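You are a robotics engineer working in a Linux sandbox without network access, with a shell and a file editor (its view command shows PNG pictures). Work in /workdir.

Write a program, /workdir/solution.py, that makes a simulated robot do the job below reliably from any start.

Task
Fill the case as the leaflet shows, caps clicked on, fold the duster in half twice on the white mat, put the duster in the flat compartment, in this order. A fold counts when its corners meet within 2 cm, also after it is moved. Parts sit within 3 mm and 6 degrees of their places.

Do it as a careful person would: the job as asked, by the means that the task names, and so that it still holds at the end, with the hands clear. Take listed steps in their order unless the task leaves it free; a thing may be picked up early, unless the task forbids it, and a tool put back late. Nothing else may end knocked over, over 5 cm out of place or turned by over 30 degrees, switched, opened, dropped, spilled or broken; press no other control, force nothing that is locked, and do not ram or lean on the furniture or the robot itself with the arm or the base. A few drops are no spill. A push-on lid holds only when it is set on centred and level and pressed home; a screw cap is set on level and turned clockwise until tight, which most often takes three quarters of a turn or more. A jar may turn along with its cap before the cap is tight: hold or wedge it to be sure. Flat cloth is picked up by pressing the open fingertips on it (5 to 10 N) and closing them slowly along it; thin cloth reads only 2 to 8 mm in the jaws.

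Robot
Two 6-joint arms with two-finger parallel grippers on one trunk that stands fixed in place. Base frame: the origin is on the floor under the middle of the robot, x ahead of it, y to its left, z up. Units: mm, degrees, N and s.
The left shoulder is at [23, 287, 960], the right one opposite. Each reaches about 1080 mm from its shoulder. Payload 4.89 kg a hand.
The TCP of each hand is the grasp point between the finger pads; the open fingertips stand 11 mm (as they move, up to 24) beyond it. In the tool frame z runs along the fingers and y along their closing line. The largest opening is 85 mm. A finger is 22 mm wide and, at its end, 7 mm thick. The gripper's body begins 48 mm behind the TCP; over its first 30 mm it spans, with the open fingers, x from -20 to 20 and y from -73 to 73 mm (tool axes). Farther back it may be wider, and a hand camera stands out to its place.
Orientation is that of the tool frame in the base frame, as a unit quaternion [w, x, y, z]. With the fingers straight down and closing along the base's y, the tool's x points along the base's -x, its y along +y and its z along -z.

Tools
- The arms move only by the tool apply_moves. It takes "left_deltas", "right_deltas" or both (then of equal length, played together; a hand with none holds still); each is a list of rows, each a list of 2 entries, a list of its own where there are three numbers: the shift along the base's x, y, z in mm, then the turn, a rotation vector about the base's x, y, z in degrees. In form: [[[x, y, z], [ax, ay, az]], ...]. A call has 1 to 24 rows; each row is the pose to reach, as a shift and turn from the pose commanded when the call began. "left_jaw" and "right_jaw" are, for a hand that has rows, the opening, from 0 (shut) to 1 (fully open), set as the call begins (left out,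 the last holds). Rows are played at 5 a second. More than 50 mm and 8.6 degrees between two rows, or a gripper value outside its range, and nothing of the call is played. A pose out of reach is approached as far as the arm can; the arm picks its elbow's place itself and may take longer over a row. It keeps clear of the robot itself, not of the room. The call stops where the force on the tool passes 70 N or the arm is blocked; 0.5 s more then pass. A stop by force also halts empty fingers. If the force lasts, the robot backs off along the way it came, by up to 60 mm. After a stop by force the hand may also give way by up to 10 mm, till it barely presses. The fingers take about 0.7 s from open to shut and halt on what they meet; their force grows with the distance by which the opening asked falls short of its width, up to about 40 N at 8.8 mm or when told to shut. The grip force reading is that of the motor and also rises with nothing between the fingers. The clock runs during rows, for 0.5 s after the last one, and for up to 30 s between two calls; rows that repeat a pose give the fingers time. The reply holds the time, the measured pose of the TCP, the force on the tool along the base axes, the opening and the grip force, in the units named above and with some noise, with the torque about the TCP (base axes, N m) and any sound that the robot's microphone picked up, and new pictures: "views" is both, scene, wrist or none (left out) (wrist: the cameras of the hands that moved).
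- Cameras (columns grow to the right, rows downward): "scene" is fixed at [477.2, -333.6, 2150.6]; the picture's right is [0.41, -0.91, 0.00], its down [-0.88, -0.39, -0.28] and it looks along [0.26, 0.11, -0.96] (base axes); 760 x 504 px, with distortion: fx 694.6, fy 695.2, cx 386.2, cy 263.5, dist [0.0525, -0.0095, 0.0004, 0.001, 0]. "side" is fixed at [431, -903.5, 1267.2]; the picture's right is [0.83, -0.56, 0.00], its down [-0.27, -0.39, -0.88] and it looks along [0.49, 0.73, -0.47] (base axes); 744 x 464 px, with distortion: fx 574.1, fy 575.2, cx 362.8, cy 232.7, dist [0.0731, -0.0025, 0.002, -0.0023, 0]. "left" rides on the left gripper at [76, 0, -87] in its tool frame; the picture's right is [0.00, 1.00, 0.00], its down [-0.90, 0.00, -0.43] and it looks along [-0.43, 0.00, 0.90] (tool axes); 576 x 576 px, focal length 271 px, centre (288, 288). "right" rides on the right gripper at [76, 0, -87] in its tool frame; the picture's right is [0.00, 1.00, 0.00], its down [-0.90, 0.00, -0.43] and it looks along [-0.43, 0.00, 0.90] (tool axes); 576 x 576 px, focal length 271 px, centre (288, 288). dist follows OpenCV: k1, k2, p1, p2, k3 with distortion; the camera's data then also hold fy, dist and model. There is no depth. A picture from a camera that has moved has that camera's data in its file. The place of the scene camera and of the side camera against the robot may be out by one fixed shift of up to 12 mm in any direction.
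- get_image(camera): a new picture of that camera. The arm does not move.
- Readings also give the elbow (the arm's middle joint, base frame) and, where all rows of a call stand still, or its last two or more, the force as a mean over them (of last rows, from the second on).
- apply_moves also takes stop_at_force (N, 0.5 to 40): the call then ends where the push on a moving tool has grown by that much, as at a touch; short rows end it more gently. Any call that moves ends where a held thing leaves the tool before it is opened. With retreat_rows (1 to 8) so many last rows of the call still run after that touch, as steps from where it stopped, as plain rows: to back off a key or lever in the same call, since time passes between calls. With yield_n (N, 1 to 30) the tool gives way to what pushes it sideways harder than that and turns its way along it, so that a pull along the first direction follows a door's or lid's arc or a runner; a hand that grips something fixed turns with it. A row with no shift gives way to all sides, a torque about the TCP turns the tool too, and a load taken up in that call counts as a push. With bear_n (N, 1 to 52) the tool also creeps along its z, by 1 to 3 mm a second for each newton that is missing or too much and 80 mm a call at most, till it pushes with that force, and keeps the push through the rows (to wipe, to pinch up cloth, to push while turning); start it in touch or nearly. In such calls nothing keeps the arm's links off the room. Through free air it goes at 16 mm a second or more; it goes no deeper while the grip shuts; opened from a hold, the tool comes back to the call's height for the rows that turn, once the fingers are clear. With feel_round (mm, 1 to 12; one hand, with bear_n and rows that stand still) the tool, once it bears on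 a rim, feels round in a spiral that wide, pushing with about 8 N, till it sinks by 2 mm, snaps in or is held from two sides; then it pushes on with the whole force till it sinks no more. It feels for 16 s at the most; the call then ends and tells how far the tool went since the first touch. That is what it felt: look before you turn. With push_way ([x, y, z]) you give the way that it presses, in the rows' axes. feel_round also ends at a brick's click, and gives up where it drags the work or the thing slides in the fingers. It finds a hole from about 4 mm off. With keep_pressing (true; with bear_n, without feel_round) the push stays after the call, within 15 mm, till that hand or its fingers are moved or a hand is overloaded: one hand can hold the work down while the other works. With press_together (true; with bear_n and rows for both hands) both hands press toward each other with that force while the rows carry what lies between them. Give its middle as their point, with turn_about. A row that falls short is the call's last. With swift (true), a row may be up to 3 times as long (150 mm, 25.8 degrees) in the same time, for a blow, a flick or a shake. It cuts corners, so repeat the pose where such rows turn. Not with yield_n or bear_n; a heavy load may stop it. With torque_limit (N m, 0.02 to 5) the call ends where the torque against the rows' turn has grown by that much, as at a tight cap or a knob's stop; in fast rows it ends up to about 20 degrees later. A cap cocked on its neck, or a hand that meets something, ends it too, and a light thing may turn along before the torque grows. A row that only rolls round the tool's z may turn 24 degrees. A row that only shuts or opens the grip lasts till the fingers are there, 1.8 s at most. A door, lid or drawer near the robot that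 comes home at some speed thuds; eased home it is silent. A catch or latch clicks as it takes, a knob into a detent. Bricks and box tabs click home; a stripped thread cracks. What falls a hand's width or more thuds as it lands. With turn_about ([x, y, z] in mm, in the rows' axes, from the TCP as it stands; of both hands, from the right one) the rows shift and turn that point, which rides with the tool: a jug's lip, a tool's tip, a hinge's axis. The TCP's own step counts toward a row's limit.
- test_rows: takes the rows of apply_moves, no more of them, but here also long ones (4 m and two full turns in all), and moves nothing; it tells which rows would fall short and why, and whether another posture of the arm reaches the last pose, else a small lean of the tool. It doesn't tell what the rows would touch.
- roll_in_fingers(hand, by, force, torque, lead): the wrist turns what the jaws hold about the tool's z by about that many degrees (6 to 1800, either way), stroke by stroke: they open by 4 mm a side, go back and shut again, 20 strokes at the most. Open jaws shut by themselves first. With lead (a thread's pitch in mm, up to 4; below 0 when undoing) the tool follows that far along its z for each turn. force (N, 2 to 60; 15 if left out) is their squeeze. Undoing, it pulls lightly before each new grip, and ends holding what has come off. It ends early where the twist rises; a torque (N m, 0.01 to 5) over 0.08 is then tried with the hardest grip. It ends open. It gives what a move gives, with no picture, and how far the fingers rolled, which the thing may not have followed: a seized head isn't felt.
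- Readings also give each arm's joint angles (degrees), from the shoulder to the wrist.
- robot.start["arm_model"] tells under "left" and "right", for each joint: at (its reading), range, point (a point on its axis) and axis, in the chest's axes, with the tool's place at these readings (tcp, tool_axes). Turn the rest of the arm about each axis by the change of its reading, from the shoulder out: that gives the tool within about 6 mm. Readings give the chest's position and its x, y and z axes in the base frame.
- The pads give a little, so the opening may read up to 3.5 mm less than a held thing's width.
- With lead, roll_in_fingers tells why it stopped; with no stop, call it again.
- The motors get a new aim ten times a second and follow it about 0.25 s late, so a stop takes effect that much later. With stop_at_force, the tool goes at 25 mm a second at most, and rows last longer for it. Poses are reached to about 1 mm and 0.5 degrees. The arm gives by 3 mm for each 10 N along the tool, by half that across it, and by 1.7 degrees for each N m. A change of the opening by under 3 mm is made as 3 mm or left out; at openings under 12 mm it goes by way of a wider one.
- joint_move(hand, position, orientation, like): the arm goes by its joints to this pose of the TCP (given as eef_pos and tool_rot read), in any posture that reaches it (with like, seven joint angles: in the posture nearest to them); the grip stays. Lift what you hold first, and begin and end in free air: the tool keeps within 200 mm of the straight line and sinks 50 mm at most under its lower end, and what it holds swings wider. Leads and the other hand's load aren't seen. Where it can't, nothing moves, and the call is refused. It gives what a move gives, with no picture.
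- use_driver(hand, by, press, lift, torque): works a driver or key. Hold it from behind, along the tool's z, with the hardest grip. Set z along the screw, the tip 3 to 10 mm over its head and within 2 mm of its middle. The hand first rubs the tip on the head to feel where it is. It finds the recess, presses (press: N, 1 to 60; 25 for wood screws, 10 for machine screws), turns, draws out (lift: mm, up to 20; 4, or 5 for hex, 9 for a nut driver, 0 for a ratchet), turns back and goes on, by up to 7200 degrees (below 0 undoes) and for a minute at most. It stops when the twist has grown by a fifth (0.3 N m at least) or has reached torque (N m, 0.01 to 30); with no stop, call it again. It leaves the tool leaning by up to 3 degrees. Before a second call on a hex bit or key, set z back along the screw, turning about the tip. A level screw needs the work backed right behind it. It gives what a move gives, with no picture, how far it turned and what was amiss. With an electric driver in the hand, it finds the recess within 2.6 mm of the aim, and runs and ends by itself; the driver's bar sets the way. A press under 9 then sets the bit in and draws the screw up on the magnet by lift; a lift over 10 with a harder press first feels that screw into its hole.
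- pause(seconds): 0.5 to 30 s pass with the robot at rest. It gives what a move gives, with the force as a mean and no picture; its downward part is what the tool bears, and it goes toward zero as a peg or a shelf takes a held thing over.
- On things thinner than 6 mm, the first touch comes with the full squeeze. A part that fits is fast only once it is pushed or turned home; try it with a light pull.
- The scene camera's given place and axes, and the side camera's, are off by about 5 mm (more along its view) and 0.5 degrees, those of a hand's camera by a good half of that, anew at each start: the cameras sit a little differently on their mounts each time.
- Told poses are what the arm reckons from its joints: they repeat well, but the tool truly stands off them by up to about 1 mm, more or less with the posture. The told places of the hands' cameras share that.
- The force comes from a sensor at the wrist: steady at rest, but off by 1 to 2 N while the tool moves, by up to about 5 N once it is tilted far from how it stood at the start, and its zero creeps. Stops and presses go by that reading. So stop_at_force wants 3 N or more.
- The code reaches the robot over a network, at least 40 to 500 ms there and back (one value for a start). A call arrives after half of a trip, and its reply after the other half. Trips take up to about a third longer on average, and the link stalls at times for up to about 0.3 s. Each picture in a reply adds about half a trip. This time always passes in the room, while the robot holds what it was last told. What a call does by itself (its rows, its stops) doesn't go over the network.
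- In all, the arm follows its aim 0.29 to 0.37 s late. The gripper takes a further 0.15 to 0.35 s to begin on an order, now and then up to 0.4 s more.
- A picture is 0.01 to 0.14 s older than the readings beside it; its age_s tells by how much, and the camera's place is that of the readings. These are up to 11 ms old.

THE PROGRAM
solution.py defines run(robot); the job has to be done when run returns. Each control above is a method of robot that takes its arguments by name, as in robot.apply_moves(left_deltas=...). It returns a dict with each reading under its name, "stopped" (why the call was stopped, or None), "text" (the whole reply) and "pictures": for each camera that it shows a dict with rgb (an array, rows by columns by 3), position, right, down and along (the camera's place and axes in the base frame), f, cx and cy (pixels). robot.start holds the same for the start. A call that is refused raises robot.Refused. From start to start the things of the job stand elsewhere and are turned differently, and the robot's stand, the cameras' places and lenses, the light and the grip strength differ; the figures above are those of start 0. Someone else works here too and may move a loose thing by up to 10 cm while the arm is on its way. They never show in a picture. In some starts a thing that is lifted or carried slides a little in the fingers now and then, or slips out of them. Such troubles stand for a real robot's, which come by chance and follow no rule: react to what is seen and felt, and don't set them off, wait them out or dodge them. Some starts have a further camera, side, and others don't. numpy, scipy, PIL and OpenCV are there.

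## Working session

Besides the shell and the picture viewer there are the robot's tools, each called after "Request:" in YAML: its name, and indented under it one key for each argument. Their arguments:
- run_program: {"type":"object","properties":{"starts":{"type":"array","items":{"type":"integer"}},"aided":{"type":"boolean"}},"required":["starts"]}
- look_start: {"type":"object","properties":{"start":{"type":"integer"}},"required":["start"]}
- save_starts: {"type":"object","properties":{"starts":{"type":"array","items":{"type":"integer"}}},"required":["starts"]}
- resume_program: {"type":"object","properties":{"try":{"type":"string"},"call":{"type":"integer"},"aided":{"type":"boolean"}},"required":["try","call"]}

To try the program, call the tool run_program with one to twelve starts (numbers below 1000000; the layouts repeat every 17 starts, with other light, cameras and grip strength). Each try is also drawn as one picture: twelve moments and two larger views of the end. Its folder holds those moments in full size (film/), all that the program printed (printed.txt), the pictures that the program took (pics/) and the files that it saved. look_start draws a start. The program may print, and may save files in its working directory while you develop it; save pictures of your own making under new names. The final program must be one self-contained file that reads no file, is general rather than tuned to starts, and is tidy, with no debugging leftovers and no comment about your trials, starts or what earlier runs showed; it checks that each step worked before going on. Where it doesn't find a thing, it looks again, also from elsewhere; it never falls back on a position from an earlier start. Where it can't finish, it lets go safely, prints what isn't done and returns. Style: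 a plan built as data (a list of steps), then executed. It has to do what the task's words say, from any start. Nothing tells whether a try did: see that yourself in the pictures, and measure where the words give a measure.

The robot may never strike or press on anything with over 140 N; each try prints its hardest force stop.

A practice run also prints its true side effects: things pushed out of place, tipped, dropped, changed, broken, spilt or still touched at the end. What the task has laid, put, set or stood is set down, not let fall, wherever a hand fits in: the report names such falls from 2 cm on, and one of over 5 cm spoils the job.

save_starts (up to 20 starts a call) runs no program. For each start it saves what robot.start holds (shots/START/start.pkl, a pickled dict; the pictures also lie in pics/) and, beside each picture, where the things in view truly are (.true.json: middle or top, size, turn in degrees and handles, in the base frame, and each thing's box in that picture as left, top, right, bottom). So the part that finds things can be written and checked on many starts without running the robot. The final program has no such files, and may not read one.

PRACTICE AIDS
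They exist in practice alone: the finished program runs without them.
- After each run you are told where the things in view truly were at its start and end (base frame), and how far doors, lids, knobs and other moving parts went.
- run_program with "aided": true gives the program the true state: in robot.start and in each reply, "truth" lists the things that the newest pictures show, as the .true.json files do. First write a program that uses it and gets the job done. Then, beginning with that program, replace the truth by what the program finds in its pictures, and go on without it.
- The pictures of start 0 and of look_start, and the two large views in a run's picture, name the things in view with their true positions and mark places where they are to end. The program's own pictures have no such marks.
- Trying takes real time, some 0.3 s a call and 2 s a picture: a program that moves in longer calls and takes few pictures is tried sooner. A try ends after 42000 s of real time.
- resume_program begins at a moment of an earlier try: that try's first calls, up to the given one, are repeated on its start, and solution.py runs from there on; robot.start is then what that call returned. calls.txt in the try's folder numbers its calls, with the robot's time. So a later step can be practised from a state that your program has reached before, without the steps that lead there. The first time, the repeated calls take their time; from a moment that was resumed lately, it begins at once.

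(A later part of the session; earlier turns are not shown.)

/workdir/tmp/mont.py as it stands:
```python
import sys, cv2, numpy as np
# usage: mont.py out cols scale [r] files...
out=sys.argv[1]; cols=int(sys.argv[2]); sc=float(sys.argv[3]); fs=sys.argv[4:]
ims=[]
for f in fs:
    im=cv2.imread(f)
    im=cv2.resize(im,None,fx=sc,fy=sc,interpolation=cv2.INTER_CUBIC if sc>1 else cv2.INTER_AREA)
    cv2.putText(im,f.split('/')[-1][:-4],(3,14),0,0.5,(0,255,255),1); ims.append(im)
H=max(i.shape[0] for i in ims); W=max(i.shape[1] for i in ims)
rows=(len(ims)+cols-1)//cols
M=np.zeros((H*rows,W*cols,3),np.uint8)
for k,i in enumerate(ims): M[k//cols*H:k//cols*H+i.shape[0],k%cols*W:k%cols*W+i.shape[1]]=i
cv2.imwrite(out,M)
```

```bash
cd /workdir && cat src/d_vision.py src/f_outline.py
```

```text
# ---------------------------------------------------------------- finding things

def colours(view):
    """Soft masks of the colours that tell the things apart."""
    blurred = cv2.GaussianBlur(view.rgb.astype(np.float32) / 255, (0, 0), 0.5)
    hue, sat, value = np.moveaxis(cv2.cvtColor(blurred, cv2.COLOR_RGB2HSV), -1, 0)

    def hued(middle, half, least):
        return (ramp(np.abs(wrap(hue - middle)), half + 5, half) * ramp(sat, least - 0.1, least)
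                * ramp(value, 0.08, 0.16))

    teal = hued(182, 16, 0.3)
    table = cv2.blur(teal * value, (121, 121)) / (cv2.blur(teal, (121, 121)) + 1e-3) + 1e-3
    light = ramp(value / table, 1.12, 1.35)
    grey = ramp(sat, 0.28, 0.16)
    return {"red": hued(351, 16, 0.3), "orange": hued(18, 6, 0.55), "yellow": hued(48, 14, 0.3),
            "green": hued(131, 16, 0.35), "blue": hued(223, 12, 0.35), "lens": hued(233, 11, 0.25),
            "teal": teal * light, "table": teal * (1 - light), "grey": grey,
            "white": grey * ramp(value, 0.35, 0.5), "dark": ramp(value, 0.45, 0.3) * ramp(sat, 0.55, 0.4),
            "purple": hued(268, 20, 0.25)}


def mask_of(masks, names):
    """The mask of any of the named colours, or after "not" of none of them."""
    mask = np.minimum(sum(masks[name] for name in names.split() if name != "not"), 1)
    return 1 - mask if names.startswith("not") else mask


def oblong_mean(plan, mask, inner, outer):
    """For each cell, the mean of a mask between two rectangles (half sizes in mm) round it."""
    sizes = [2 * np.round(np.broadcast_to(half, 2) / plan.scale).astype(int) + 1 for half in (inner, outer)]
    small, large = (cv2.boxFilter(plan.of(mask), -1, size.tolist(), normalize=False,
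                                  borderType=cv2.BORDER_CONSTANT) for size in sizes)
    return (large - small) / (sizes[1].prod() - sizes[0].prod())


def find_mat(view, middle, half, scale):
    """The middle of the white mat, or None."""
    masks, plan = colours(view), Plan(view, middle, half, TABLE + 2, scale)
    score = (oblong_mean(plan, mask_of(masks, "white purple"), 0, MAT / 2 - 2)
             * oblong_mean(plan, mask_of(masks, "table teal"), MAT / 2, MAT / 2 + 20)
             * ramp(oblong_mean(plan, masks["purple"], 0, MAT / 2), 0.01, 0.04))
    found = plan.peaks(score, 0.25, MAT, 1)
    return found[0][1] if found else None


def guess_case(view, middle, half):
    """Places where the case may lie, the likeliest first."""
    masks, plan = colours(view), Plan(view, middle, half, RIM, 6)
    score = (oblong_mean(plan, mask_of(masks, "grey dark"), 0, CASE / 2 - 10)
             * oblong_mean(plan, mask_of(masks, "table teal"), CASE / 2, CASE / 2 + 30))
    return [place for _, place in plan.peaks(score, 0.15, 200, 3)]


def find_dots(view, middle, half):
    """Pixels of the case's coloured dots within `half` mm of a place; two of the three will do."""
    masks, plan = colours(view), Plan(view, middle, half, RIM)
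    around = plan.ring_mean(masks["grey"], 7, 9)
    whole = plan.ring_mean(view.free, 0, 7) > 0.99
    spots = {name: plan.peaks(plan.ring_mean(masks[name], 0, 4) * around * whole, 0.3, 10, 4) for name in DOTS}
    best = (0, {})
    for names in [tuple(DOTS), *itertools.combinations(DOTS, 2)]:
        for chosen in itertools.product(*(spots[name] for name in names)):
            places = {name: place for name, (_, place) in zip(names, chosen)}
            case = Case.through(places)
            if abs(case.yaw) < 60 and all(norm(case.place(DOTS[n]) - places[n]) < 3 for n in names):
                best = max(best, (sum(score for score, _ in chosen), places), key=lambda b: b[0])
    pixels = {}
    for name, place in best[1].items():
        close = Plan(view, place, 8, RIM, 0.25)
        chroma = np.ptp(close.rgb, axis=-1)
        moments = cv2.moments(ramp(chroma, 0.3 * chroma.max(), 0.7 * chroma.max()))
        cell = vec(moments["m10"], moments["m01"]) / moments["m00"]
        pixels[name] = view.project(at(close.place(cell), RIM))
    return pixels


def case_from(view, dots):
    return Case.through({name: view.on_plane(pixel, RIM)[:2] for name, pixel in dots.items()})


def mat_edges(view, middle):
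    """(outward bearing, pixel) for points on the edges of the mat that lies about the given place."""
    masks, found = colours(view), []
    images = (masks["white"], mask_of(masks, "table teal"), view.rgb[..., 0].astype(np.float32))
    depths = np.arange(-45, 45, 0.5)
    for angle, along in itertools.product((0, 90, 180, 270), range(-135, 136, 15)):
        places = middle + (MAT / 2 + depths[:, None]) * heading(angle) + along * heading(angle + 90)
        pixels = view.project(np.column_stack([places, np.full(len(places), TABLE + 2)]))
        white, table, red = (view.sample(pixels, image) * view.sees(pixels) for image in images)
        step = [white[i - 18:i - 6].mean() * table[i + 6:i + 18].mean() for i in range(18, len(depths) - 18)]
        if max(step) > 0.6:
            i = 18 + int(np.mean(np.flatnonzero(step > 0.9 * max(step))))
            share = ramp(red[i - 12:i + 12], red[i + 12:i + 18].mean(), red[i - 18:i - 12].mean())
            found.append((angle, pixels[int(round(i - 12.5 + share.sum()))]))
    return found


def fit_mount(sightings, errors, first):
    """How a hand camera truly sits, a thing's measures and the misfit, from (view, marks) at several poses."""
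    def misfit(x):
        for view, _ in sightings:
            view.correct(x[:6])
        return np.concatenate([x[:3] / 3, x[3:6] / 0.3] + [errors(*sighting, x[6:]) for sighting in sightings])

    fit = least_squares(misfit, np.r_[np.zeros(6), first], loss="soft_l1", f_scale=2)
    return fit.x[:6], fit.x[6:], float(np.sqrt(np.mean(fit.fun ** 2)))


def dot_errors(view, dots, pose):
    case = Case(pose[:2], pose[2])
    return np.ravel([view.project(at(case.place(DOTS[name]), RIM)) - pixel for name, pixel in dots.items()]) / 0.25


def mat_errors(view, edges, pose):
    angles, pixels = (np.array(column, float) for column in zip(*edges))
    places = view.on_plane(pixels, TABLE + 2)[:, :2] - pose[:2]
    return (places * heading(angles + pose[2]).T).sum(1) - MAT / 2


def likeness(view, masks, name, foot, half):
    """A ground plan, how much each of its cells looks like the part's foot, and where that can be told."""
    score, seen = 1.0, True
    for names, height, inner, outer, enough in KINDS[name].marks:
        if foot[2] > TABLE and (names == "table" or names.startswith("not")):
            continue
        plan = Plan(view, foot, half, foot[2] + height, 2.0)
        shown = plan.ring_mean(view.free, inner, outer)
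        share = plan.ring_mean(mask_of(masks, names), inner, outer) / np.maximum(shown, 0.1)
        score = score * ramp(share, 0, enough)
        seen = seen & (shown > (0.5 if outer > KINDS[name].radius else 0.9))
    return plan, score * seen, seen


def envelope(name, foot):
    """Points round a standing part."""
    kind = KINDS[name]
    ring = (kind.radius + 2) * heading(np.arange(0, 360, 30)).T
    return np.array([foot + at(point, z) for point in ring for z in (0, min(kind.height, 82))])


def edge_lines(name, foot, eye):
    """The lines along which a part shows sharp edges to a camera at `eye`."""
    lines = []
    for height, radius, half in KINDS[name].edges:
        angles = bearing(eye - foot) + np.linspace(-half, half, int(half / 3))
        lines.append(foot + np.column_stack([radius * heading(angles).T, np.full(len(angles), height)]))
    if name == "blower":
        middle, axes = foot + UP * BULB[0], BULB[1]
        sight = (eye - middle) / axes
        across = unit(np.cross(sight, vec(0.3, 1, 0)))
        circle = heading(np.linspace(0, 360, 90)).T @ np.array([across, np.cross(unit(sight), across)])
        lines.append(middle + axes * (sight / norm(sight) ** 2 + circle * np.sqrt(1 - norm(sight) ** -2)))
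    return lines


def fit_part(view, name, foot):
    """The place of a part to a fraction of a millimetre, from its edges and a rough place."""
    image = cv2.GaussianBlur(view.rgb.astype(np.float32), (0, 0), 0.7)
    for step, count in ((0.8, 8), (0.2, 5)):
        lines = edge_lines(name, foot, view.position)
        tangents = np.vstack([np.gradient(view.project(line), axis=0) for line in lines])
        normals = 0.7 * tangents[:, ::-1] * (1, -1) / np.linalg.norm(tangents, axis=1, keepdims=True)
        shifts = step * np.array([(i, j, 0) for i in range(-count, count + 1) for j in range(-count, count + 1)])
        pixels = view.project(np.vstack(lines) + shifts[:, None])
        contrast = np.linalg.norm(view.sample(pixels + normals, image) - view.sample(pixels - normals, image), axis=2)
        foot = foot + shifts[np.sqrt(contrast).mean(1).argmax()]
    return foot[:2]


# ---------------------------------------------------------------- the duster's outline

SIDE = 270.0  # side of the duster


def purple_mask(plan):
    rgb = cv2.GaussianBlur(plan.rgb, (0, 0), 0.8)
    grey = rgb.min(-1)
    white = np.median(rgb[plan.seen & (grey >= np.percentile(grey[plan.seen], 93))], axis=0)
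    r, g, b = np.moveaxis(rgb * (200 / np.maximum(white, 1)), -1, 0)
    mask = (((r + b) / 2 - g) > 0.16 * (g + 25)) & (r > 0.97 * g) & (b > 1.08 * g) & (r < 1.25 * b)
    return cv2.morphologyEx((mask & plan.seen).astype(np.uint8), cv2.MORPH_CLOSE, np.ones((3, 3)))


def fit_line(points):
    """A point on the line through the points, and its direction from the first to the last."""
    middle = points.mean(0)
    along = np.linalg.svd(points - middle, full_matrices=False)[2][0]
    return middle, along * np.sign(along @ (points[-1] - points[0]))


def meet(first, second):
    return first[0] + first[1] * cross2(second[0] - first[0], second[1]) / (cross2(first[1], second[1]) + 1e-9)


@dataclass
class Tip:
    """A place where the outline comes to a point."""
    index: int
    place: np.ndarray
    inward: np.ndarray
    angle: float
    legs: list  # how far the outline runs straight from here, counter-clockwise and clockwise
    room: float  # how far inwards the cloth is smooth
    shade: float  # how much darker the ground is beside it, which tells of thickness

    @property
    def score(self):
        """How much this looks like one of the duster's own corners, lying free."""
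        return float((0.1 + 0.9 * ramp(self.room, 8, 32)) * (0.1 + 0.9 * ramp(abs(self.angle - 88), 30, 10))
                     * (0.15 + 0.85 * ramp(self.shade, 0.2, 0.05)) * ramp(min(self.legs), 8, 28))


class Outline:
    """The duster's silhouette on the table, counter-clockwise in steps of 1 mm."""

    def __init__(self, plan):
        self.plan = plan
        contours, _ = cv2.findContours(purple_mask(plan), cv2.RETR_EXTERNAL, cv2.CHAIN_APPROX_NONE)
        largest = max(contours, key=cv2.contourArea, default=None)
        if largest is None or cv2.contourArea(largest) * plan.scale ** 2 < 2500:
            raise Trouble("the duster is not in view")
        self.hidden = cv2.dilate((~plan.seen).astype(np.uint8), np.ones((7, 7)))
        self.whole = not self.hidden[largest[:, 0, 1], largest[:, 0, 0]].any()
        points = plan.place(largest[:, 0])
        if cross2(points, np.roll(points, -1, 0)).sum() < 0:
            points = points[::-1]
        points = np.mean([np.roll(points, k, 0) for k in (-2, -1, 0, 1, 2)], axis=0)
        loop = np.vstack([points, points[:1]])
        run = np.concatenate([[0], np.cumsum(np.linalg.norm(np.diff(loop, axis=0), axis=1))])
        self.points = np.column_stack([np.interp(np.arange(0, run[-1]), run, loop[:, k]) for k in (0, 1)])
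        moments = cv2.moments(self.points.astype(np.float32))
        self.cover = moments["m00"] / SIDE ** 2
        self.middle = vec(moments["m10"], moments["m01"]) / moments["m00"]
        self.light = np.log(cv2.GaussianBlur(plan.rgb.sum(-1), (0, 0), 1.2) + 10)
        self.slope = np.hypot(cv2.Sobel(self.light, -1, 1, 0), cv2.Sobel(self.light, -1, 0, 1)) / 8
        ahead, behind = (np.roll(self.points, k, 0) - self.points for k in (-13, 13))
        angles = np.degrees(np.arctan2(cross2(ahead, behind), (ahead * behind).sum(1))) % 360
        lowest = np.min([np.roll(angles, k) for k in range(-12, 13)], axis=0)
        self.tips = [self.tip(int(i)) for i in np.flatnonzero((angles == lowest) & (angles < 140))
                     if not self.sample(self.hidden, self.points[i])]

    def sample(self, image, places):
        cells = np.clip(self.plan.cell(places).round().astype(int), 0, np.array(image.shape[::-1]) - 1)
        return image[cells[..., 1], cells[..., 0]]

    def point(self, index):
        return self.points[index % len(self.points)]

    def straight(self, index, way):
        """How far the outline runs straight from an index on, and the line that it starts along."""
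        for length in range(16, 130, 4):
            points = self.point(index + way * np.arange(4, length + 5))
            middle, along = fit_line(points)
            if np.abs(cross2(along, points - middle)).max() > 1.2 + length / 100:
                break
        return length, fit_line(self.point(index + way * np.arange(4, min(length, 36) + 1)))

    def tip(self, index):
        legs, lines = zip(*(self.straight(index, way) for way in (1, -1)))
        ahead, behind = (along for _, along in lines)
        angle = (bearing(behind) - bearing(ahead)) % 360
        inward, place = heading(bearing(ahead) + angle / 2), meet(*lines)
        if norm(place - self.point(index)) > 7:
            place = self.point(index)
        a, b = np.mgrid[0:60:1.5, 0:60:1.5]
        inside = place + inward * 6.5 + a[..., None] * ahead + b[..., None] * behind
        creases = ((inside - place) @ inward)[self.sample(self.slope, inside) > 0.022]
        shades = []
        for along, side in ((ahead, -90), (behind, 90)):
            edge, out = place + np.arange(6, 26)[:, None] * along, heading(bearing(along) + side)
            shades.append(abs(np.mean(self.sample(self.light, edge + out * 18)
                                      - self.sample(self.light, edge + out * 4.5))))
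        return Tip(index, place, inward, angle, list(legs), np.sort(np.r_[creases, [70] * 3])[2], min(shades))

    def bulge(self, first, last):
        """How far the outline between two indices strays from the straight line."""
        points = self.point(np.arange(first, first + (last - first) % len(self.points) + 1))
        return float(np.abs(cross2(unit(points[-1] - points[0]), points - points[0])).max())

    def edges(self):
        """(likelihood, first tip, last tip) for what may be whole edges of the duster, counter-clockwise."""
        found = []
        for first, last in itertools.permutations(self.tips, 2):
            chord = last.place - first.place
            askew = max(abs(wrap(bearing(tip.inward) - bearing(chord) - angle))
                        for tip, angle in ((first, 45), (last, 135)))
            fit = (ramp(norm(chord) / SIDE, 0.82, 0.97) * ramp(norm(chord) / SIDE, 1.08, 1.03) * ramp(askew, 40, 10)
                   * ramp(self.bulge(first.index, last.index), 50, 10))
            found.append((fit * np.sqrt((0.25 + first.score) * (0.25 + last.score)), first, last))
        return [edge for edge in found if edge[0] > 0.15]

    def farthest(self, place):
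        return self.tip(int(np.linalg.norm(self.points - place, axis=1).argmax()))

    def neighbour(self, held, least):
        """The tip that is most likely to share an edge with a corner that is held at a place, or None."""
        return max((tip for tip in self.tips if 0.78 < norm(tip.place - held) / SIDE < 1.0 and tip.score >= least
                    and 15 < abs(wrap(bearing(held - tip.place) - bearing(tip.inward))) < 75),
                   key=lambda tip: tip.score, default=None)

    def flank(self, held):
        """Where to pin the cloth, and from which way, to get hold of it to one side of the diagonal from `held`."""
        tail = self.farthest(held)
        axis, flanks = unit(tail.place - held), []
        for way in (1, -1):
            indices = tail.index + way * np.arange(200)
            inside = np.linalg.norm(self.point(indices) - held, axis=1) < min(norm(tail.place - held) - 45, 290)
            index = indices[inside.argmax()]
            flanks.append((way * cross2(axis, self.point(index) - held), index))
        (narrow, _), (_, index) = sorted(flanks)
        inward = heading(bearing(self.point(index + 14) - self.point(index - 14)) + 90)
        doubled = narrow < 18  # both edges then lie on this side, and only the upper one is wanted
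        return self.point(index) + inward * (54 if doubled else 29), inward

    def corners(self):
        """The corners of the four-sided shape that fits the outline, counter-clockwise from the near right."""
        box = cv2.boxPoints(cv2.minAreaRect(self.points.astype(np.float32))).astype(float)
        box = np.array(sorted(box, key=lambda corner: bearing(corner - self.middle)))
        marks = [int(np.linalg.norm(self.points - corner, axis=1).argmin()) for corner in box]
        sides = []
        for first, last in zip(marks, np.roll(marks, -1)):
            length = max((last - first) % len(self.points), 20)
            sides.append(fit_line(self.point(first + np.arange(length // 10, length - length // 10))))
        return np.array([meet(sides[i - 1], sides[i]) for i in range(4)])

    def is_flat(self):
        corners = self.corners()
        sides = np.linalg.norm(corners - np.roll(corners, 1, 0), axis=1)
        gaps = [np.linalg.norm(self.points - corner, axis=1).min() for corner in corners]
        return self.whole and self.cover > 0.94 and sides.min() > 0.94 * SIDE and max(gaps) < 16
```

```bash
cd /workdir && cat src/e_bench.py; cat exp/dev.py exp/x_cloth.py; cat tmp/sum.py tmp/show.py
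```

```text
# ---------------------------------------------------------------- filling the case

LEVEL = TABLE + 150  # at this height the empty hand passes over every part
WORKSPACE = (vec(750, -100), vec(600, 800))  # middle and half size of what the arms can reach
YARD = (vec(20, -230), vec(350, 340))  # the same for where parts may stand, in the case's axes
SURVEY = [(-10, -240, 320), (150, -240, 280), (-110, -130, 230), (170, -100, 230), (-80, -390, 230),
          (170, -390, 230), (40, -260, 200), (-170, 20, 260)]
PARKED = {LEFT: (vec(330, 620, 1080), tool(20)), RIGHT: (vec(300, -680, 1080), tool(-30))}
DOWN = [0, 0, -1]


def fingertips(gap):
    """How far the fingertips stand beyond the TCP at an opening."""
    return float(np.sqrt(57.5 ** 2 - (gap / 2 - 5.7) ** 2) - 33)


def hand_shape(gap):
    """The hand as balls (x, y, z, radius) in the tool frame."""
    half, tip = gap / 2, fingertips(gap)
    finger = [(8, half + 3.5, tip - 3, 3.5), (8, half + 4, tip - 13, 4), (8, half + 5, tip - 24, 5),
              (7, half + 7, tip - 35, 7), (8, half + 16, tip - 47, 8), (8, half + 25, tip - 51, 8),
              (8, 58, -68, 10), (10, 12, -58, 10)]
    balls = [(x * i, y * side, z, r) for x, y, z, r in finger for i in (-1, 0, 1) for side in (-1, 1)]
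    balls += [(0, 0, z, 42) for z in (-110, -150, -190)] + [(81, 0, -98, 27), (55, 0, -115, 22)]
    return np.array(balls, float)


class Bench:
    """Moves the parts from the table into the case, with the right hand."""

    def __init__(self, rig):
        self.rig = rig
        self.case = None
        self.loose = []  # (kind's name, place) of what is known to stand on the table
        self.left = {name: kind.count for name, kind in KINDS.items()}
        self.tops = {}  # height reached by each part in the case, cap included
        self.carried = None  # (kind's name, pose at which it was taken)

    # ---- where things are

    def hover(self, position, rotation, level=LEVEL, **options):
        above = at(position, level)
        goal = (above, self.rig.arms[RIGHT].eased(above, rotation, 8))
        return self.rig.travel({RIGHT: goal}, min(level, LEVEL + 40), dwell=1, **options)

    def sight_dots(self, place, height, swing=0.0, beyond=0.0, half=190):
        """(view, dot pixels) with the hand above a place."""
        radial = self.rig.arms[RIGHT].radial(place)
        self.hover(place + heading(radial) * beyond, tool(radial + swing), TABLE + height)
        view = self.rig.view(RIGHT)
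        return view, find_dots(view, place, half)

    def locate_case(self):
        """Find the case, and by its dots how the hand camera sits."""
        rig = self.rig
        rig.travel({LEFT: PARKED[LEFT]}, LEVEL + 100)
        guesses = guess_case(rig.view("scene"), *WORKSPACE)[:1]
        for attempt in range(8):
            if not guesses:
                rig.travel({RIGHT: PARKED[RIGHT]}, LEVEL + 100)
                guesses = guess_case(rig.view("scene"), *WORKSPACE) + [vec(x, -120) for x in (480, 680, 880)]
            sightings = [self.sight_dots(guesses.pop(0) + DOTS["yellow"], 320, half=260)]
            if len(sightings[0][1]) < 3:
                continue
            rough = case_from(*sightings[0])
            middle = rough.place(DOTS["yellow"])
            sightings += [self.sight_dots(middle, *pose) for pose in ((160, -70, -15), (150, 0, 40), (160, 70, -15))]
            mount, pose, misfit = fit_mount(sightings, dot_errors, [*rough.middle, rough.yaw])
            self.case = Case(pose[:2], pose[2])
            if misfit < 2.5 and all(dots for _, dots in sightings):
                rig.mounts[RIGHT] = mount
                return
            guesses.insert(0, self.case.middle)
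        raise Trouble("the case was not found")

    def follow_case(self):
        """Measure the case anew, from elsewhere if need be."""
        view, middle = self.rig.view(RIGHT), self.case.place(DOTS["yellow"])
        dots, level = find_dots(view, middle, 150), self.rig.position(RIGHT)[2] - TABLE
        for height, beyond in ((max(level, 170), -20), (260, -30), (320, 50), (320, -110)):
            if not dots:
                view, dots = self.sight_dots(middle, height, beyond=beyond, half=260)
        if not dots:
            raise Trouble("the case is no longer in sight")
        self.case = case_from(view, dots)

    def notice(self, view):
        """Bring the list of loose parts up to date with a picture; returns those that it shows."""
        masks, shown = colours(view), []
        for name in self.tops:
            view.hide(envelope(name, at(self.case.place(HOLES[name]), BED)))
        reach = 0.95 * (view.position[2] - TABLE)
        for name in (name for name in KINDS if self.left[name]):
            plan, score, seen = likeness(view, masks, name, at(view.position, TABLE), reach)
            places = plan.places()
            local = self.case.local(places)
            seen &= np.linalg.norm(places - view.position[:2], axis=2) < reach
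            score *= seen & (np.abs(local) > CASE / 2 + 5).any(2) & (np.abs(local - YARD[0]) < YARD[1]).all(2)
            known = [place for other, place in self.loose if other == name]
            found = [place for likely, place in plan.peaks(score, 0.3, 36, 8)
                     if likely > 0.62 or any(norm(place - old) < 12 for old in known)][:self.left[name]]
            hidden = [old for old in known if all(norm(old - place) > 30 for place in found)
                      and not (seen & (np.linalg.norm(places - old, axis=2) < 6)).sum() > 24]
            self.loose = [entry for entry in self.loose if entry[0] != name]
            self.loose += [(name, place) for place in (found + hidden)[:self.left[name]]]
            for place in found:
                view.hide(envelope(name, at(place, TABLE)))
                shown.append((name, place))
        return shown

    def survey(self, wanted=None):
        """Look over the table from one place after another, until the wanted part (or all) is known."""
        for x, y, height in SURVEY:
            self.hover(self.case.place((x, y)), tool(0), TABLE + height, jaw=JAW_MAX)
            self.notice(self.rig.view(RIGHT))
            names = [name for name, _ in self.loose]
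            if wanted in names or len(names) == sum(self.left.values()):
                return
        if wanted:
            raise Trouble(f"no {wanted} stands on the table")

    def shows(self, name, hole, floor):
        """Whether the hand's camera finds a part at its place in the case."""
        view, foot = self.rig.view(RIGHT), at(self.case.place(HOLES[hole]), floor)
        _, score, _ = likeness(view, colours(view), name, foot, 40)
        return score[18:23, 18:23].max() > 0.3 and norm(fit_part(view, name, foot) - foot[:2]) < 2.6

    # ---- how the hand fits in

    def columns(self, skip):
        """Everything that stands, but for the thing at `skip`, as rows of (x, y, radius, top)."""
        things = [(name, place, TABLE + KINDS[name].height) for name, place in self.loose]
        things += [(name, self.case.place(HOLES[name]), top) for name, top in self.tops.items()]
        rows = [(0, 0, 0, 0)]
        for name, place, top in things:
            if norm(place - skip) > 12:
                rows += [(*place, 22.5, top - 34), (*place, 5, top)] if name == "blower" else \
                    [(*place, KINDS[name].radius + 2, top)]
        return np.array(rows, float)

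    def clearance(self, position, rotation, gap, target):
        """Least distance of the hand from the other parts, the case and whatever stands behind them."""
        shape = hand_shape(gap)
        balls = position + rotation.apply(shape[:, :3])
        columns = self.columns(target)
        aside = np.linalg.norm(balls[:, None, :2] - columns[:, :2], axis=2) - columns[:, 2]
        parts = np.hypot(np.maximum(aside, 0), np.maximum(balls[:, 2:] - columns[:, 3], 0)).min(1)
        beyond = np.maximum(np.abs(self.case.local(balls)) - CASE / 2, 0)
        case = np.hypot(np.linalg.norm(beyond, axis=1), np.maximum(balls[:, 2] - WALL, 0))
        limit = max(target[0] + 38, self.case.middle[0] + CASE[0] / 2)
        leaflet = limit + 0.33 * (balls[:, 2] - TABLE) - balls[:, 0]
        return float((np.minimum(np.minimum(parts, case), leaflet) - shape[:, 3]).min())

    def hold_pose(self, name, foot, yaw, lean):
        """Tool pose that holds a part whose foot is at the given point."""
        kind, rotation = KINDS[name], tool(yaw, lean)
        tip = fingertips(2 * kind.radius)
        if kind.grip:
            return foot + UP * kind.grip - rotation.apply(UP) * (tip - 13), rotation
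        sine = np.sin(np.radians(lean))
        tips = foot + at(heading(yaw) * 9 * sine, 2 + 11 * abs(sine))
        return tips - rotation.apply(UP) * tip, rotation

    def best_yaw(self, name, foot, lean, gap):
        """(cost, yaw) of the best way to have the hand round a part at this lean."""
        arm, options = self.rig.arms[RIGHT], [(np.inf, 0)]
        for swing in range(-96, 97, 8):
            yaw = arm.radial(foot) + swing
            pose = self.hold_pose(name, foot, yaw, lean)
            if arm.slack(*pose) > 12:
                room = self.clearance(*pose, gap, foot[:2])
                options.append((abs(swing) / 12 + 3 * max(12 - room, 0) + 20 * max(3 - room, 0), yaw))
        return min(options)

    def plan_hold(self, name, source, target):
        """One lean, with a yaw for taking the part and a yaw for setting it down."""
        width = 2 * KINDS[name].radius
        options = []
        for lean in (lean for lean in range(-40, 50, 4) if name != "blower" or abs(lean) >= 28):
            (take, first), (put, second) = (self.best_yaw(name, foot, lean, width + extra)
                                            for foot, extra in ((source, 14), (target, 9)))
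            options.append((take + put + abs(lean) / 2, lean, first, second))
        cost, lean, first, second = min(options)
        if cost == np.inf:
            raise Trouble(f"the {name} is out of reach")
        return lean, first, second

    # ---- moving parts

    def lower(self, position, rotation, by_feel, **options):
        """Go down to a pose, the last millimetres by feel; returns by how much the hand stays above it."""
        if not self.rig.go(RIGHT, position + UP * by_feel, rotation, step=32, dwell=1, **options):
            self.rig.go(RIGHT, position, rotation, stop_at_force=8)
        return self.rig.position(RIGHT)[2] - position[2]

    def holds(self, name):
        """Whether the part is in the jaws; the blower's rubber gives."""
        squeeze = 2 * KINDS[name].radius - self.rig.gap(RIGHT)
        return -2.5 < squeeze < (17 if name == "blower" else 8) and self.rig.reading["right_gripper_force"] > 10

    def let_go(self, name):
        self.rig.stay([RIGHT], jaw=2 * KINDS[name].radius + 9)
        self.carried = None
        self.hover(self.rig.position(RIGHT), self.rig.rotation(RIGHT), LEVEL + 15, step=35)

    def put_back(self):
        """Stand the part in the hand where it was taken from."""
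        name, (position, rotation) = self.carried
        self.hover(position, rotation, position[2] + 125)
        self.lower(position - UP * 8, rotation, 30)
        self.let_go(name)

    def take(self, name, target):
        """Pick a part up; returns the lean and the yaw at which to set it down on the target, or None."""
        rig, kind = self.rig, KINDS[name]
        if name not in dict(self.loose):
            self.survey(name)
        place = dict(self.loose)[name]
        lean, yaw, last_yaw = self.plan_hold(name, at(place, TABLE), target)
        self.hover(*self.hold_pose(name, at(place, TABLE), yaw, lean), LEVEL + 15 * (kind.height > 70), jaw=JAW_MAX)
        view = rig.view(RIGHT)
        near = [seen for other, seen in self.notice(view) if other == name and norm(seen - place) < 20]
        if not near:
            self.loose = [entry for entry in self.loose if entry[1] is not place]
            return None
        place, opening = fit_part(view, name, at(near[0], TABLE)), 2 * kind.radius + 14
        if self.clearance(*self.hold_pose(name, at(place, TABLE), yaw, lean), opening, place) < 3:
            lean, yaw, last_yaw = self.plan_hold(name, at(place, TABLE), target)
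            self.hover(*self.hold_pose(name, at(place, TABLE), yaw, lean), LEVEL + 15)
        position, rotation = self.hold_pose(name, at(place, TABLE), yaw, lean)
        if self.lower(position, rotation, min(kind.height - kind.grip, 30) + 16, jaw=opening) < 3:
            rig.stay([RIGHT], jaw=0)
        self.loose = [entry for entry in self.loose if norm(entry[1] - place) > 20]
        if not self.holds(name):
            self.let_go(name)
            return None
        self.carried = (name, (position, rotation))
        return lean, last_yaw

    def aim(self, name, hole, floor, lean, yaw):
        """Carry the part above its place; returns the pose that has it home, or None if it was lost."""
        for _ in range(3):
            position, rotation = self.hold_pose(name, at(self.case.place(HOLES[hole]), floor), yaw, lean)
            level = max(position[2] - floor + BED + 114, LEVEL)
            self.hover(position, rotation, level)
            if not self.holds(name):
                return None
            self.follow_case()
            foot = at(self.case.place(HOLES[hole]), floor)
            if norm(self.hold_pose(name, foot, yaw, lean)[0] - position) < 8:
                break
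        position, rotation = self.hold_pose(name, foot, yaw, lean)
        if norm(self.rig.position(RIGHT)[:2] - position[:2]) > 10:
            self.hover(position, rotation, level)
        return (position, rotation) if self.holds(name) else None

    def bring(self, name, hole, floor, depth):
        """Fetch a part and lower it until it has gone `depth` mm into or over what takes it."""
        rig = self.rig
        for _ in range(7):
            hold = self.take(name, at(self.case.place(HOLES[hole]), floor))
            for search in (4, 6) if hold else ():
                pose = self.aim(name, hole, floor, *hold)
                if not pose:
                    break
                short = self.lower(pose[0] - UP * 6, pose[1], depth + 18) - 6
                if short > 2.5:
                    found = rig.stay([RIGHT], bear_n=16, feel_round=search, push_way=DOWN)
                    short = rig.position(RIGHT)[2] - pose[0][2] - (depth - 8 if found else 0)
                if short < 2.5 and self.holds(name):
                    return
            if self.carried and self.holds(name):
                self.put_back()
            self.carried = None
        raise Trouble(f"the {name} could not be brought to its place")

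    def confirm(self, name, hole, floor):
        """Whether a part is seen at its place, if need be after a second look from elsewhere."""
        if self.shows(name, hole, floor):
            return True
        place = self.case.place(HOLES[hole])
        self.hover(place - (25, 0), tool(self.rig.arms[RIGHT].radial(place)), LEVEL + 50, jaw=JAW_MAX)
        self.follow_case()
        return self.shows(name, hole, floor)

    def seat(self, name):
        """Stand a part in its hole."""
        for _ in range(3):
            self.bring(name, name, BED, RIM - BED)
            self.let_go(name)
            if self.confirm(name, name, BED):
                self.left[name] -= 1
                self.tops[name] = BED + KINDS[name].height
                return
        raise Trouble(f"the {name} does not sit in its hole")

    def press(self, hole, floor):
        """Push a cap home with the shut fingertips; returns whether it clicked or is down."""
        rig, snaps = self.rig, self.rig.snaps
        top = at(self.case.place(HOLES[hole]), floor + 14)
        for lean in range(0, 50, 4):
            yaw = rig.arms[RIGHT].radial(top)
            tips = top + at(heading(yaw) * 9 * bool(lean), 11 * np.sin(np.radians(lean)))
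            rotation = tool(yaw, lean)
            position = tips - rotation.apply(UP) * TIP
            if rig.arms[RIGHT].slack(position, rotation) > 12:
                break
        self.hover(position, rotation, LEVEL + 15, jaw=0)
        self.lower(position - UP * 4, rotation, 24)
        for force in (35, 52):
            if rig.snaps == snaps:
                rig.stay([RIGHT], bear_n=force, push_way=DOWN, dwell=5)
        down = rig.position(RIGHT)[2] - position[2] < 1
        self.hover(position, rotation, LEVEL + 15, step=35)
        return rig.snaps > snaps or down

    def cap(self, name, hole):
        """Set a cap on a part in the case and click it home."""
        rig, floor = self.rig, self.tops[hole] - OVERLAP
        for _ in range(3):
            snaps = rig.snaps
            self.bring(name, hole, floor, OVERLAP)
            if rig.snaps == snaps:
                rig.shift([RIGHT], UP * -10, step=3, dwell=1)
            self.let_go(name)
            if (rig.snaps > snaps or self.press(hole, floor)) and self.confirm(name, hole, floor):
                self.left[name] -= 1
                self.tops[hole] = floor + KINDS[name].height
                return
        raise Trouble(f"the {name} is not on")


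# ================================================================ dev hooks (not part of the final program)
import time, pickle, os, traceback, sys
np.set_printoptions(suppress=True)
T0=time.time(); DEV={'n':0,'truth':None,'img':0}
def P(*a):
    with open('log.txt','a') as f: print(*a,file=f)
def thing(name):
    r=[t for t in (DEV['truth'] or []) if t['name']==name]
    return r[0] if r else None
def true_corners():
    d=thing('duster'); return None if d is None else np.array(d['own_corners'])
_init=Rig.__init__
def _rinit(s,robot):
    if 'arm_model' not in robot.start:
        st=pickle.load(open('/workdir/shots/1/start.pkl','rb')); robot.start['arm_model']=st['arm_model']
    DEV['truth']=robot.start.get('truth'); _init(s,robot)
Rig.__init__=_rinit
_call=Rig.call
def _c(s,control,**a):
    r=_call(s,control,**a); DEV['n']+=1
    if r.get('truth'): DEV['truth']=r['truth']
    fr=[f.name for f in traceback.extract_stack()[:-1] if f.name not in('move','go','shift','stay','travel','view','run','<module>','follow','_c','wrapped','_run_module_as_main','_run_code','snap')][-2:]
    hs=[h for h in HANDS if h+'_deltas' in a or a.get('hand')==h]
    ex=[l for l in r['text'].split('\n') if not l.startswith(('left_','right_','chest','t:','left joints','right joints')) and l.strip() and control!='get_image']
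    d=thing('duster') if DEV.get('cloth') else None
    P('#%d t=%.0f r=%.0f'%(DEV['n'],s.reading['t'],time.time()-T0),'/'.join(fr),control if control!='apply_moves' else '',*['%s%s F%s g%.1f/%.0f'%(h[0],s.position(h),s.force(h).round(0).astype(int),s.gap(h),s.reading[h+'_gripper_force']) for h in hs],
      '' if d is None else ('%s '%str(np.array(d['own_corners']).astype(int).tolist()).replace(' ','') if DEV['cloth']>1 or control=='get_image' else '')+'%.2f z%d'%(d['lies_open'],d['top_z']),' | '.join(ex).replace('stopped in row','STOP').replace('; the commanded pose','#').split('#')[0].replace('the force on the tool changed by as much as was asked','force')[:500])
    return r
Rig.call=_c
NAMES={'red eyepiece':'red eyepiece','yellow eyepiece':'yellow eyepiece','blue eyepiece':'blue eyepiece','brass extender tube':'tube','lens fluid bottle':'bottle','orange dust blower':'blower','white eye cap':'white cap','green tube cap':'green cap','teal bottle cap':'teal cap'}
def tr(name): return [(t['centre'],t['tilt']) for t in (DEV['truth'] or []) if NAMES.get(t['name'])==name]
def spy(owner,name,after=None):
    f=owner[name] if isinstance(owner,dict) else getattr(owner,name)
    def wrapped(*a,**k):
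        if after is None: P('=====',name,[x for x in a[1:] if isinstance(x,(str,int,float))])
        r=f(*a,**k)
        if after: P('  >>',name,after(r,*a))
        return r
    if isinstance(owner,dict): owner[name]=wrapped
    else: setattr(owner,name,wrapped)
spy(Bench,'seat'); spy(Bench,'cap'); spy(Bench,'survey'); spy(Bench,'put_back'); spy(Bench,'press')
spy(Bench,'plan_hold',lambda r,*a:np.round(r))
spy(Bench,'lower',lambda r,*a:round(r,1))
spy(Bench,'shows',lambda r,s,n,*a:(r,tr(n)))
spy(Bench,'follow_case',lambda r,s:(s.case.middle.round(1),round(s.case.yaw,2)))
spy(Bench,'notice',lambda r,s,v:(len(r),len(s.loose),sum(s.left.values()),'WRONG' if DEV['truth'] and any(tr(n) and min(norm(np.array(c[:2])-p) for c,_ in tr(n))>10 for n,p in s.loose) else '',' '.join('%s%s'%(n[:3]+n[-3:],p.round().astype(int).tolist()) for n,p in s.loose)))
spy(globals(),'fit_part',lambda r,v,n,f:(n,r.round(1),(r-f[:2]).round(1),min([(np.array(c[:2])-r).round(1).tolist() for c,_ in tr(n)],key=norm,default=None)))
spy(globals(),'fit_mount',lambda r,s,*a:(r[0].round(2),r[1].round(1),round(r[2],2),[len(d) for _,d in s]))
if 1:
    _oi=Outline.__init__
    def _o(s,plan,*a,**k):
        name='o%03d'%DEV['n']; C=true_corners()
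        im=np.clip(plan.rgb[:,:,::-1]*(215/np.percentile(plan.rgb,97)),0,255).astype(np.uint8).copy()
        pickle.dump(dict(rgb=plan.rgb.astype(np.uint8),seen=plan.seen,origin=plan.origin,scale=plan.scale,true=C),open(name+'.pkl','wb'))
        try: _oi(s,plan,*a,**k)
        except Trouble: cv2.imwrite(name+'.png',im); raise
        cv2.polylines(im,[plan.cell(s.points).round().astype(np.int32)],True,(0,255,0),1)
        if C is not None:
            for i,c in enumerate(C): cv2.circle(im,tuple(plan.cell(c).round().astype(int).tolist()),4,(0,0,255),-1 if c[2]<747 else 1)
        im=np.ascontiguousarray(im.transpose(1,0,2)[::-1,::-1]); H,W=im.shape[:2]
        def near(t): return '' if C is None else '*%d'%np.linalg.norm(C[:,:2]-t.place,axis=1).argmin() if np.linalg.norm(C[:,:2]-t.place,axis=1).min()<9 else ''
        for t in s.tips:
            x,y=plan.cell(t.place)
            if t.score>0.04: cv2.putText(im,'%d'%(100*t.score),(int(W-y),int(H-x)),0,0.7,(255,120,0),2)
        cv2.putText(im,'cover %.2f %s'%(s.cover,'' if s.whole else 'cut'),(200,90),0,0.9,(0,255,255),2)
        cv2.imwrite(name+'.png',im[60:-60,20:-80]); P('OUTLINE',name,'cover %.3f'%s.cover,'whole',s.whole,'tips',' '.join('%s%s:%.2f'%(t.place.round().astype(int).tolist(),near(t),t.score) for t in s.tips if t.score>0.08 or near(t)),*quad(s))
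    Outline.__init__=_o
    for _n in ('open_by_edge','open_by_corner','lay_flat','drape','halve','quarter','stow'): spy(Duster,_n)
    spy(Duster,'scoop',lambda r,s,h,*a:(r,h,s.rig.gap(h),'yaw %.0f in %.0f'%(s.yaw(h),bearing(a[1])),'lean %.0f'%np.degrees(np.arccos(-s.rig.rotation(h).apply(UP)[2]))))
    spy(Duster,'pinch',lambda r,s,*a:(r,[s.rig.gap(h) for h in HANDS]))
    _ld=Duster.load
    def _l(s,h,n):
        r=_ld(s,h,n); P('  load',r.round(1)); return r
    Duster.load=_l
    def quad(s):
        if s.cover<0.2: return []
        Q=s.corners(); C=true_corners(); out=['\n  QUAD sides',[round(norm(Q[i]-Q[i-1])) for i in (1,2,3,0)],'gaps',[round(np.linalg.norm(s.points-q,axis=1).min()) for q in Q]]
        if C is not None:
            D=sorted(round(norm(a-b)) for a,b in itertools.combinations(C,2))
            out+=['TRUE d',D if D[0]<45 else '',str([(C[i]-at(Q[np.linalg.norm(Q-C[i,:2],axis=1).argmin()],742)).round().astype(int).tolist() for i in range(4)]).replace(' ','')]
        return out
def cloth_setup(robot):
    rig=Rig(robot); DEV['cloth']=1; b=Bench(rig)
    c=thing('eyepiece case'); m=thing('white mat')
    if c is None or m is None:
        rig.call('get_image',camera='scene'); c=thing('eyepiece case'); m=thing('white mat')
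    b.case=Case(c['centre'][:2],c['yaw']+90)
    b.tops={n:BED+KINDS[n].height+3 for n in HOLES}
    d=Duster(rig,b); d.mat=np.array(m['top'][:2])
    return rig,b,d

def run(robot):
    rig,b,d=cloth_setup(robot); DEV['cloth']=2; tops=b.tops; b.tops={}
    try:
        b.locate_case(); d.locate_mat(); b.tops=tops
        P('MAT',d.mat,thing('white mat')['top'])
        d.spread(); d.halve(); d.quarter(); d.stow()
    except Trouble as e: P('TROUBLE',e)
import sys,re,glob,os,subprocess
fs=[]
for r in sys.argv[1:]:
  for d in sorted(glob.glob('/workdir/runs/%s*'%r)):
    print('==',d.split('/')[-1]); out=''; big=False
    for l in open(d+'/log.txt'):
        l=l.rstrip()
        if l.startswith('OUTLINE'):
            w=l.split(); big=float(w[3])>0.85 or folded if 'folded' in dir() else float(w[3])>0.85; out+=' [%s %.2f]'%(w[1],float(w[3]))
        elif 'QUAD' in l and big: out+=re.sub(r', ',',',l.replace('  QUAD sides','').replace('TRUE d ',''))
        elif l.startswith('====='):
            n=l.split()[1]
            if n in('open_by_edge','open_by_corner','halve','quarter','stow','unfold'): out+='\n'+n; folded=n in('halve','quarter','stow')
            elif n=='lay_flat': out+=' flat'
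            elif n=='drape' and l.endswith(' 1]'): out+=' widen'
            elif n!='drape': out+=' '+n
        elif '>> scoop' in l:
            m=re.search(r"\((\w+), '(\w)\w+', ([\d.]+)",l); out+=' %s%s%s'%(m[2].upper(),m[3],'' if m[1]=='True' else '!')
        elif '>> pinch' in l: out+=' '+l.split('pinch')[1]
        elif 'TROUB' in l or l.startswith('NOTE'): out+='\n'+l
        elif l.startswith('#') and ('STOP' in l and not re.search(r'hand\): force$',l) or 'would' in l or 'short' in l): out+=' <<%s %s>>'%(l.split()[0],l[l.find('STOP'):][:90])
    print(out); folded=False
    fs+=sorted(glob.glob(d+'/o*.png'))[-int(os.environ.get('N',99)):]
if os.environ.get('N')!='0': subprocess.run(['python3','/workdir/tmp/mont.py','/workdir/tmp/m.png',os.environ.get('C','7'),os.environ.get('S','0.4')]+fs)
import sys,re,glob,os,cv2,numpy as np
N=int(os.environ.get('N',1)); PAT=os.environ.get('PAT','.'); fs=[]
for r in sys.argv[1:]:
  for d in sorted(glob.glob('/workdir/runs/%s*'%r)):
    print('==',d.split('/')[-1]); last=None
    for l in open(d+'/log.txt'):
        l=l.rstrip()
        if l.startswith('#'):
            l=re.sub(r' r=\d+| F\[[-0-9 ]+\]' if not os.environ.get('F') else r' r=\d+','',l); l=re.sub(r'(\d{3})\.\d?',r'\1',l); l=re.sub(r'run1/?','',l); l=re.sub(r' +',' ',l)
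            m=re.search(r'\[\[.*\]\]',l)
            if m:
                if m.group()==last: l=l.replace(last,'"')
                last=m.group()
        if re.search(PAT,l): print(l[:220])
    if N: fs+=sorted(glob.glob(d+'/pics/*_%s.png'%os.environ.get('CAM','left')))[-N:]
if fs:
    ims=[cv2.resize(cv2.imread(f)[20:400,60:516],None,fx=1.0,fy=1.0,interpolation=cv2.INTER_CUBIC) for f in fs]
    while len(ims)>3 and len(ims)%3: ims.append(ims[0]*0)
    cv2.imwrite('/workdir/tmp/m.png',np.vstack([np.hstack(ims[i:i+3]) for i in range(0,len(ims),3)]))
```

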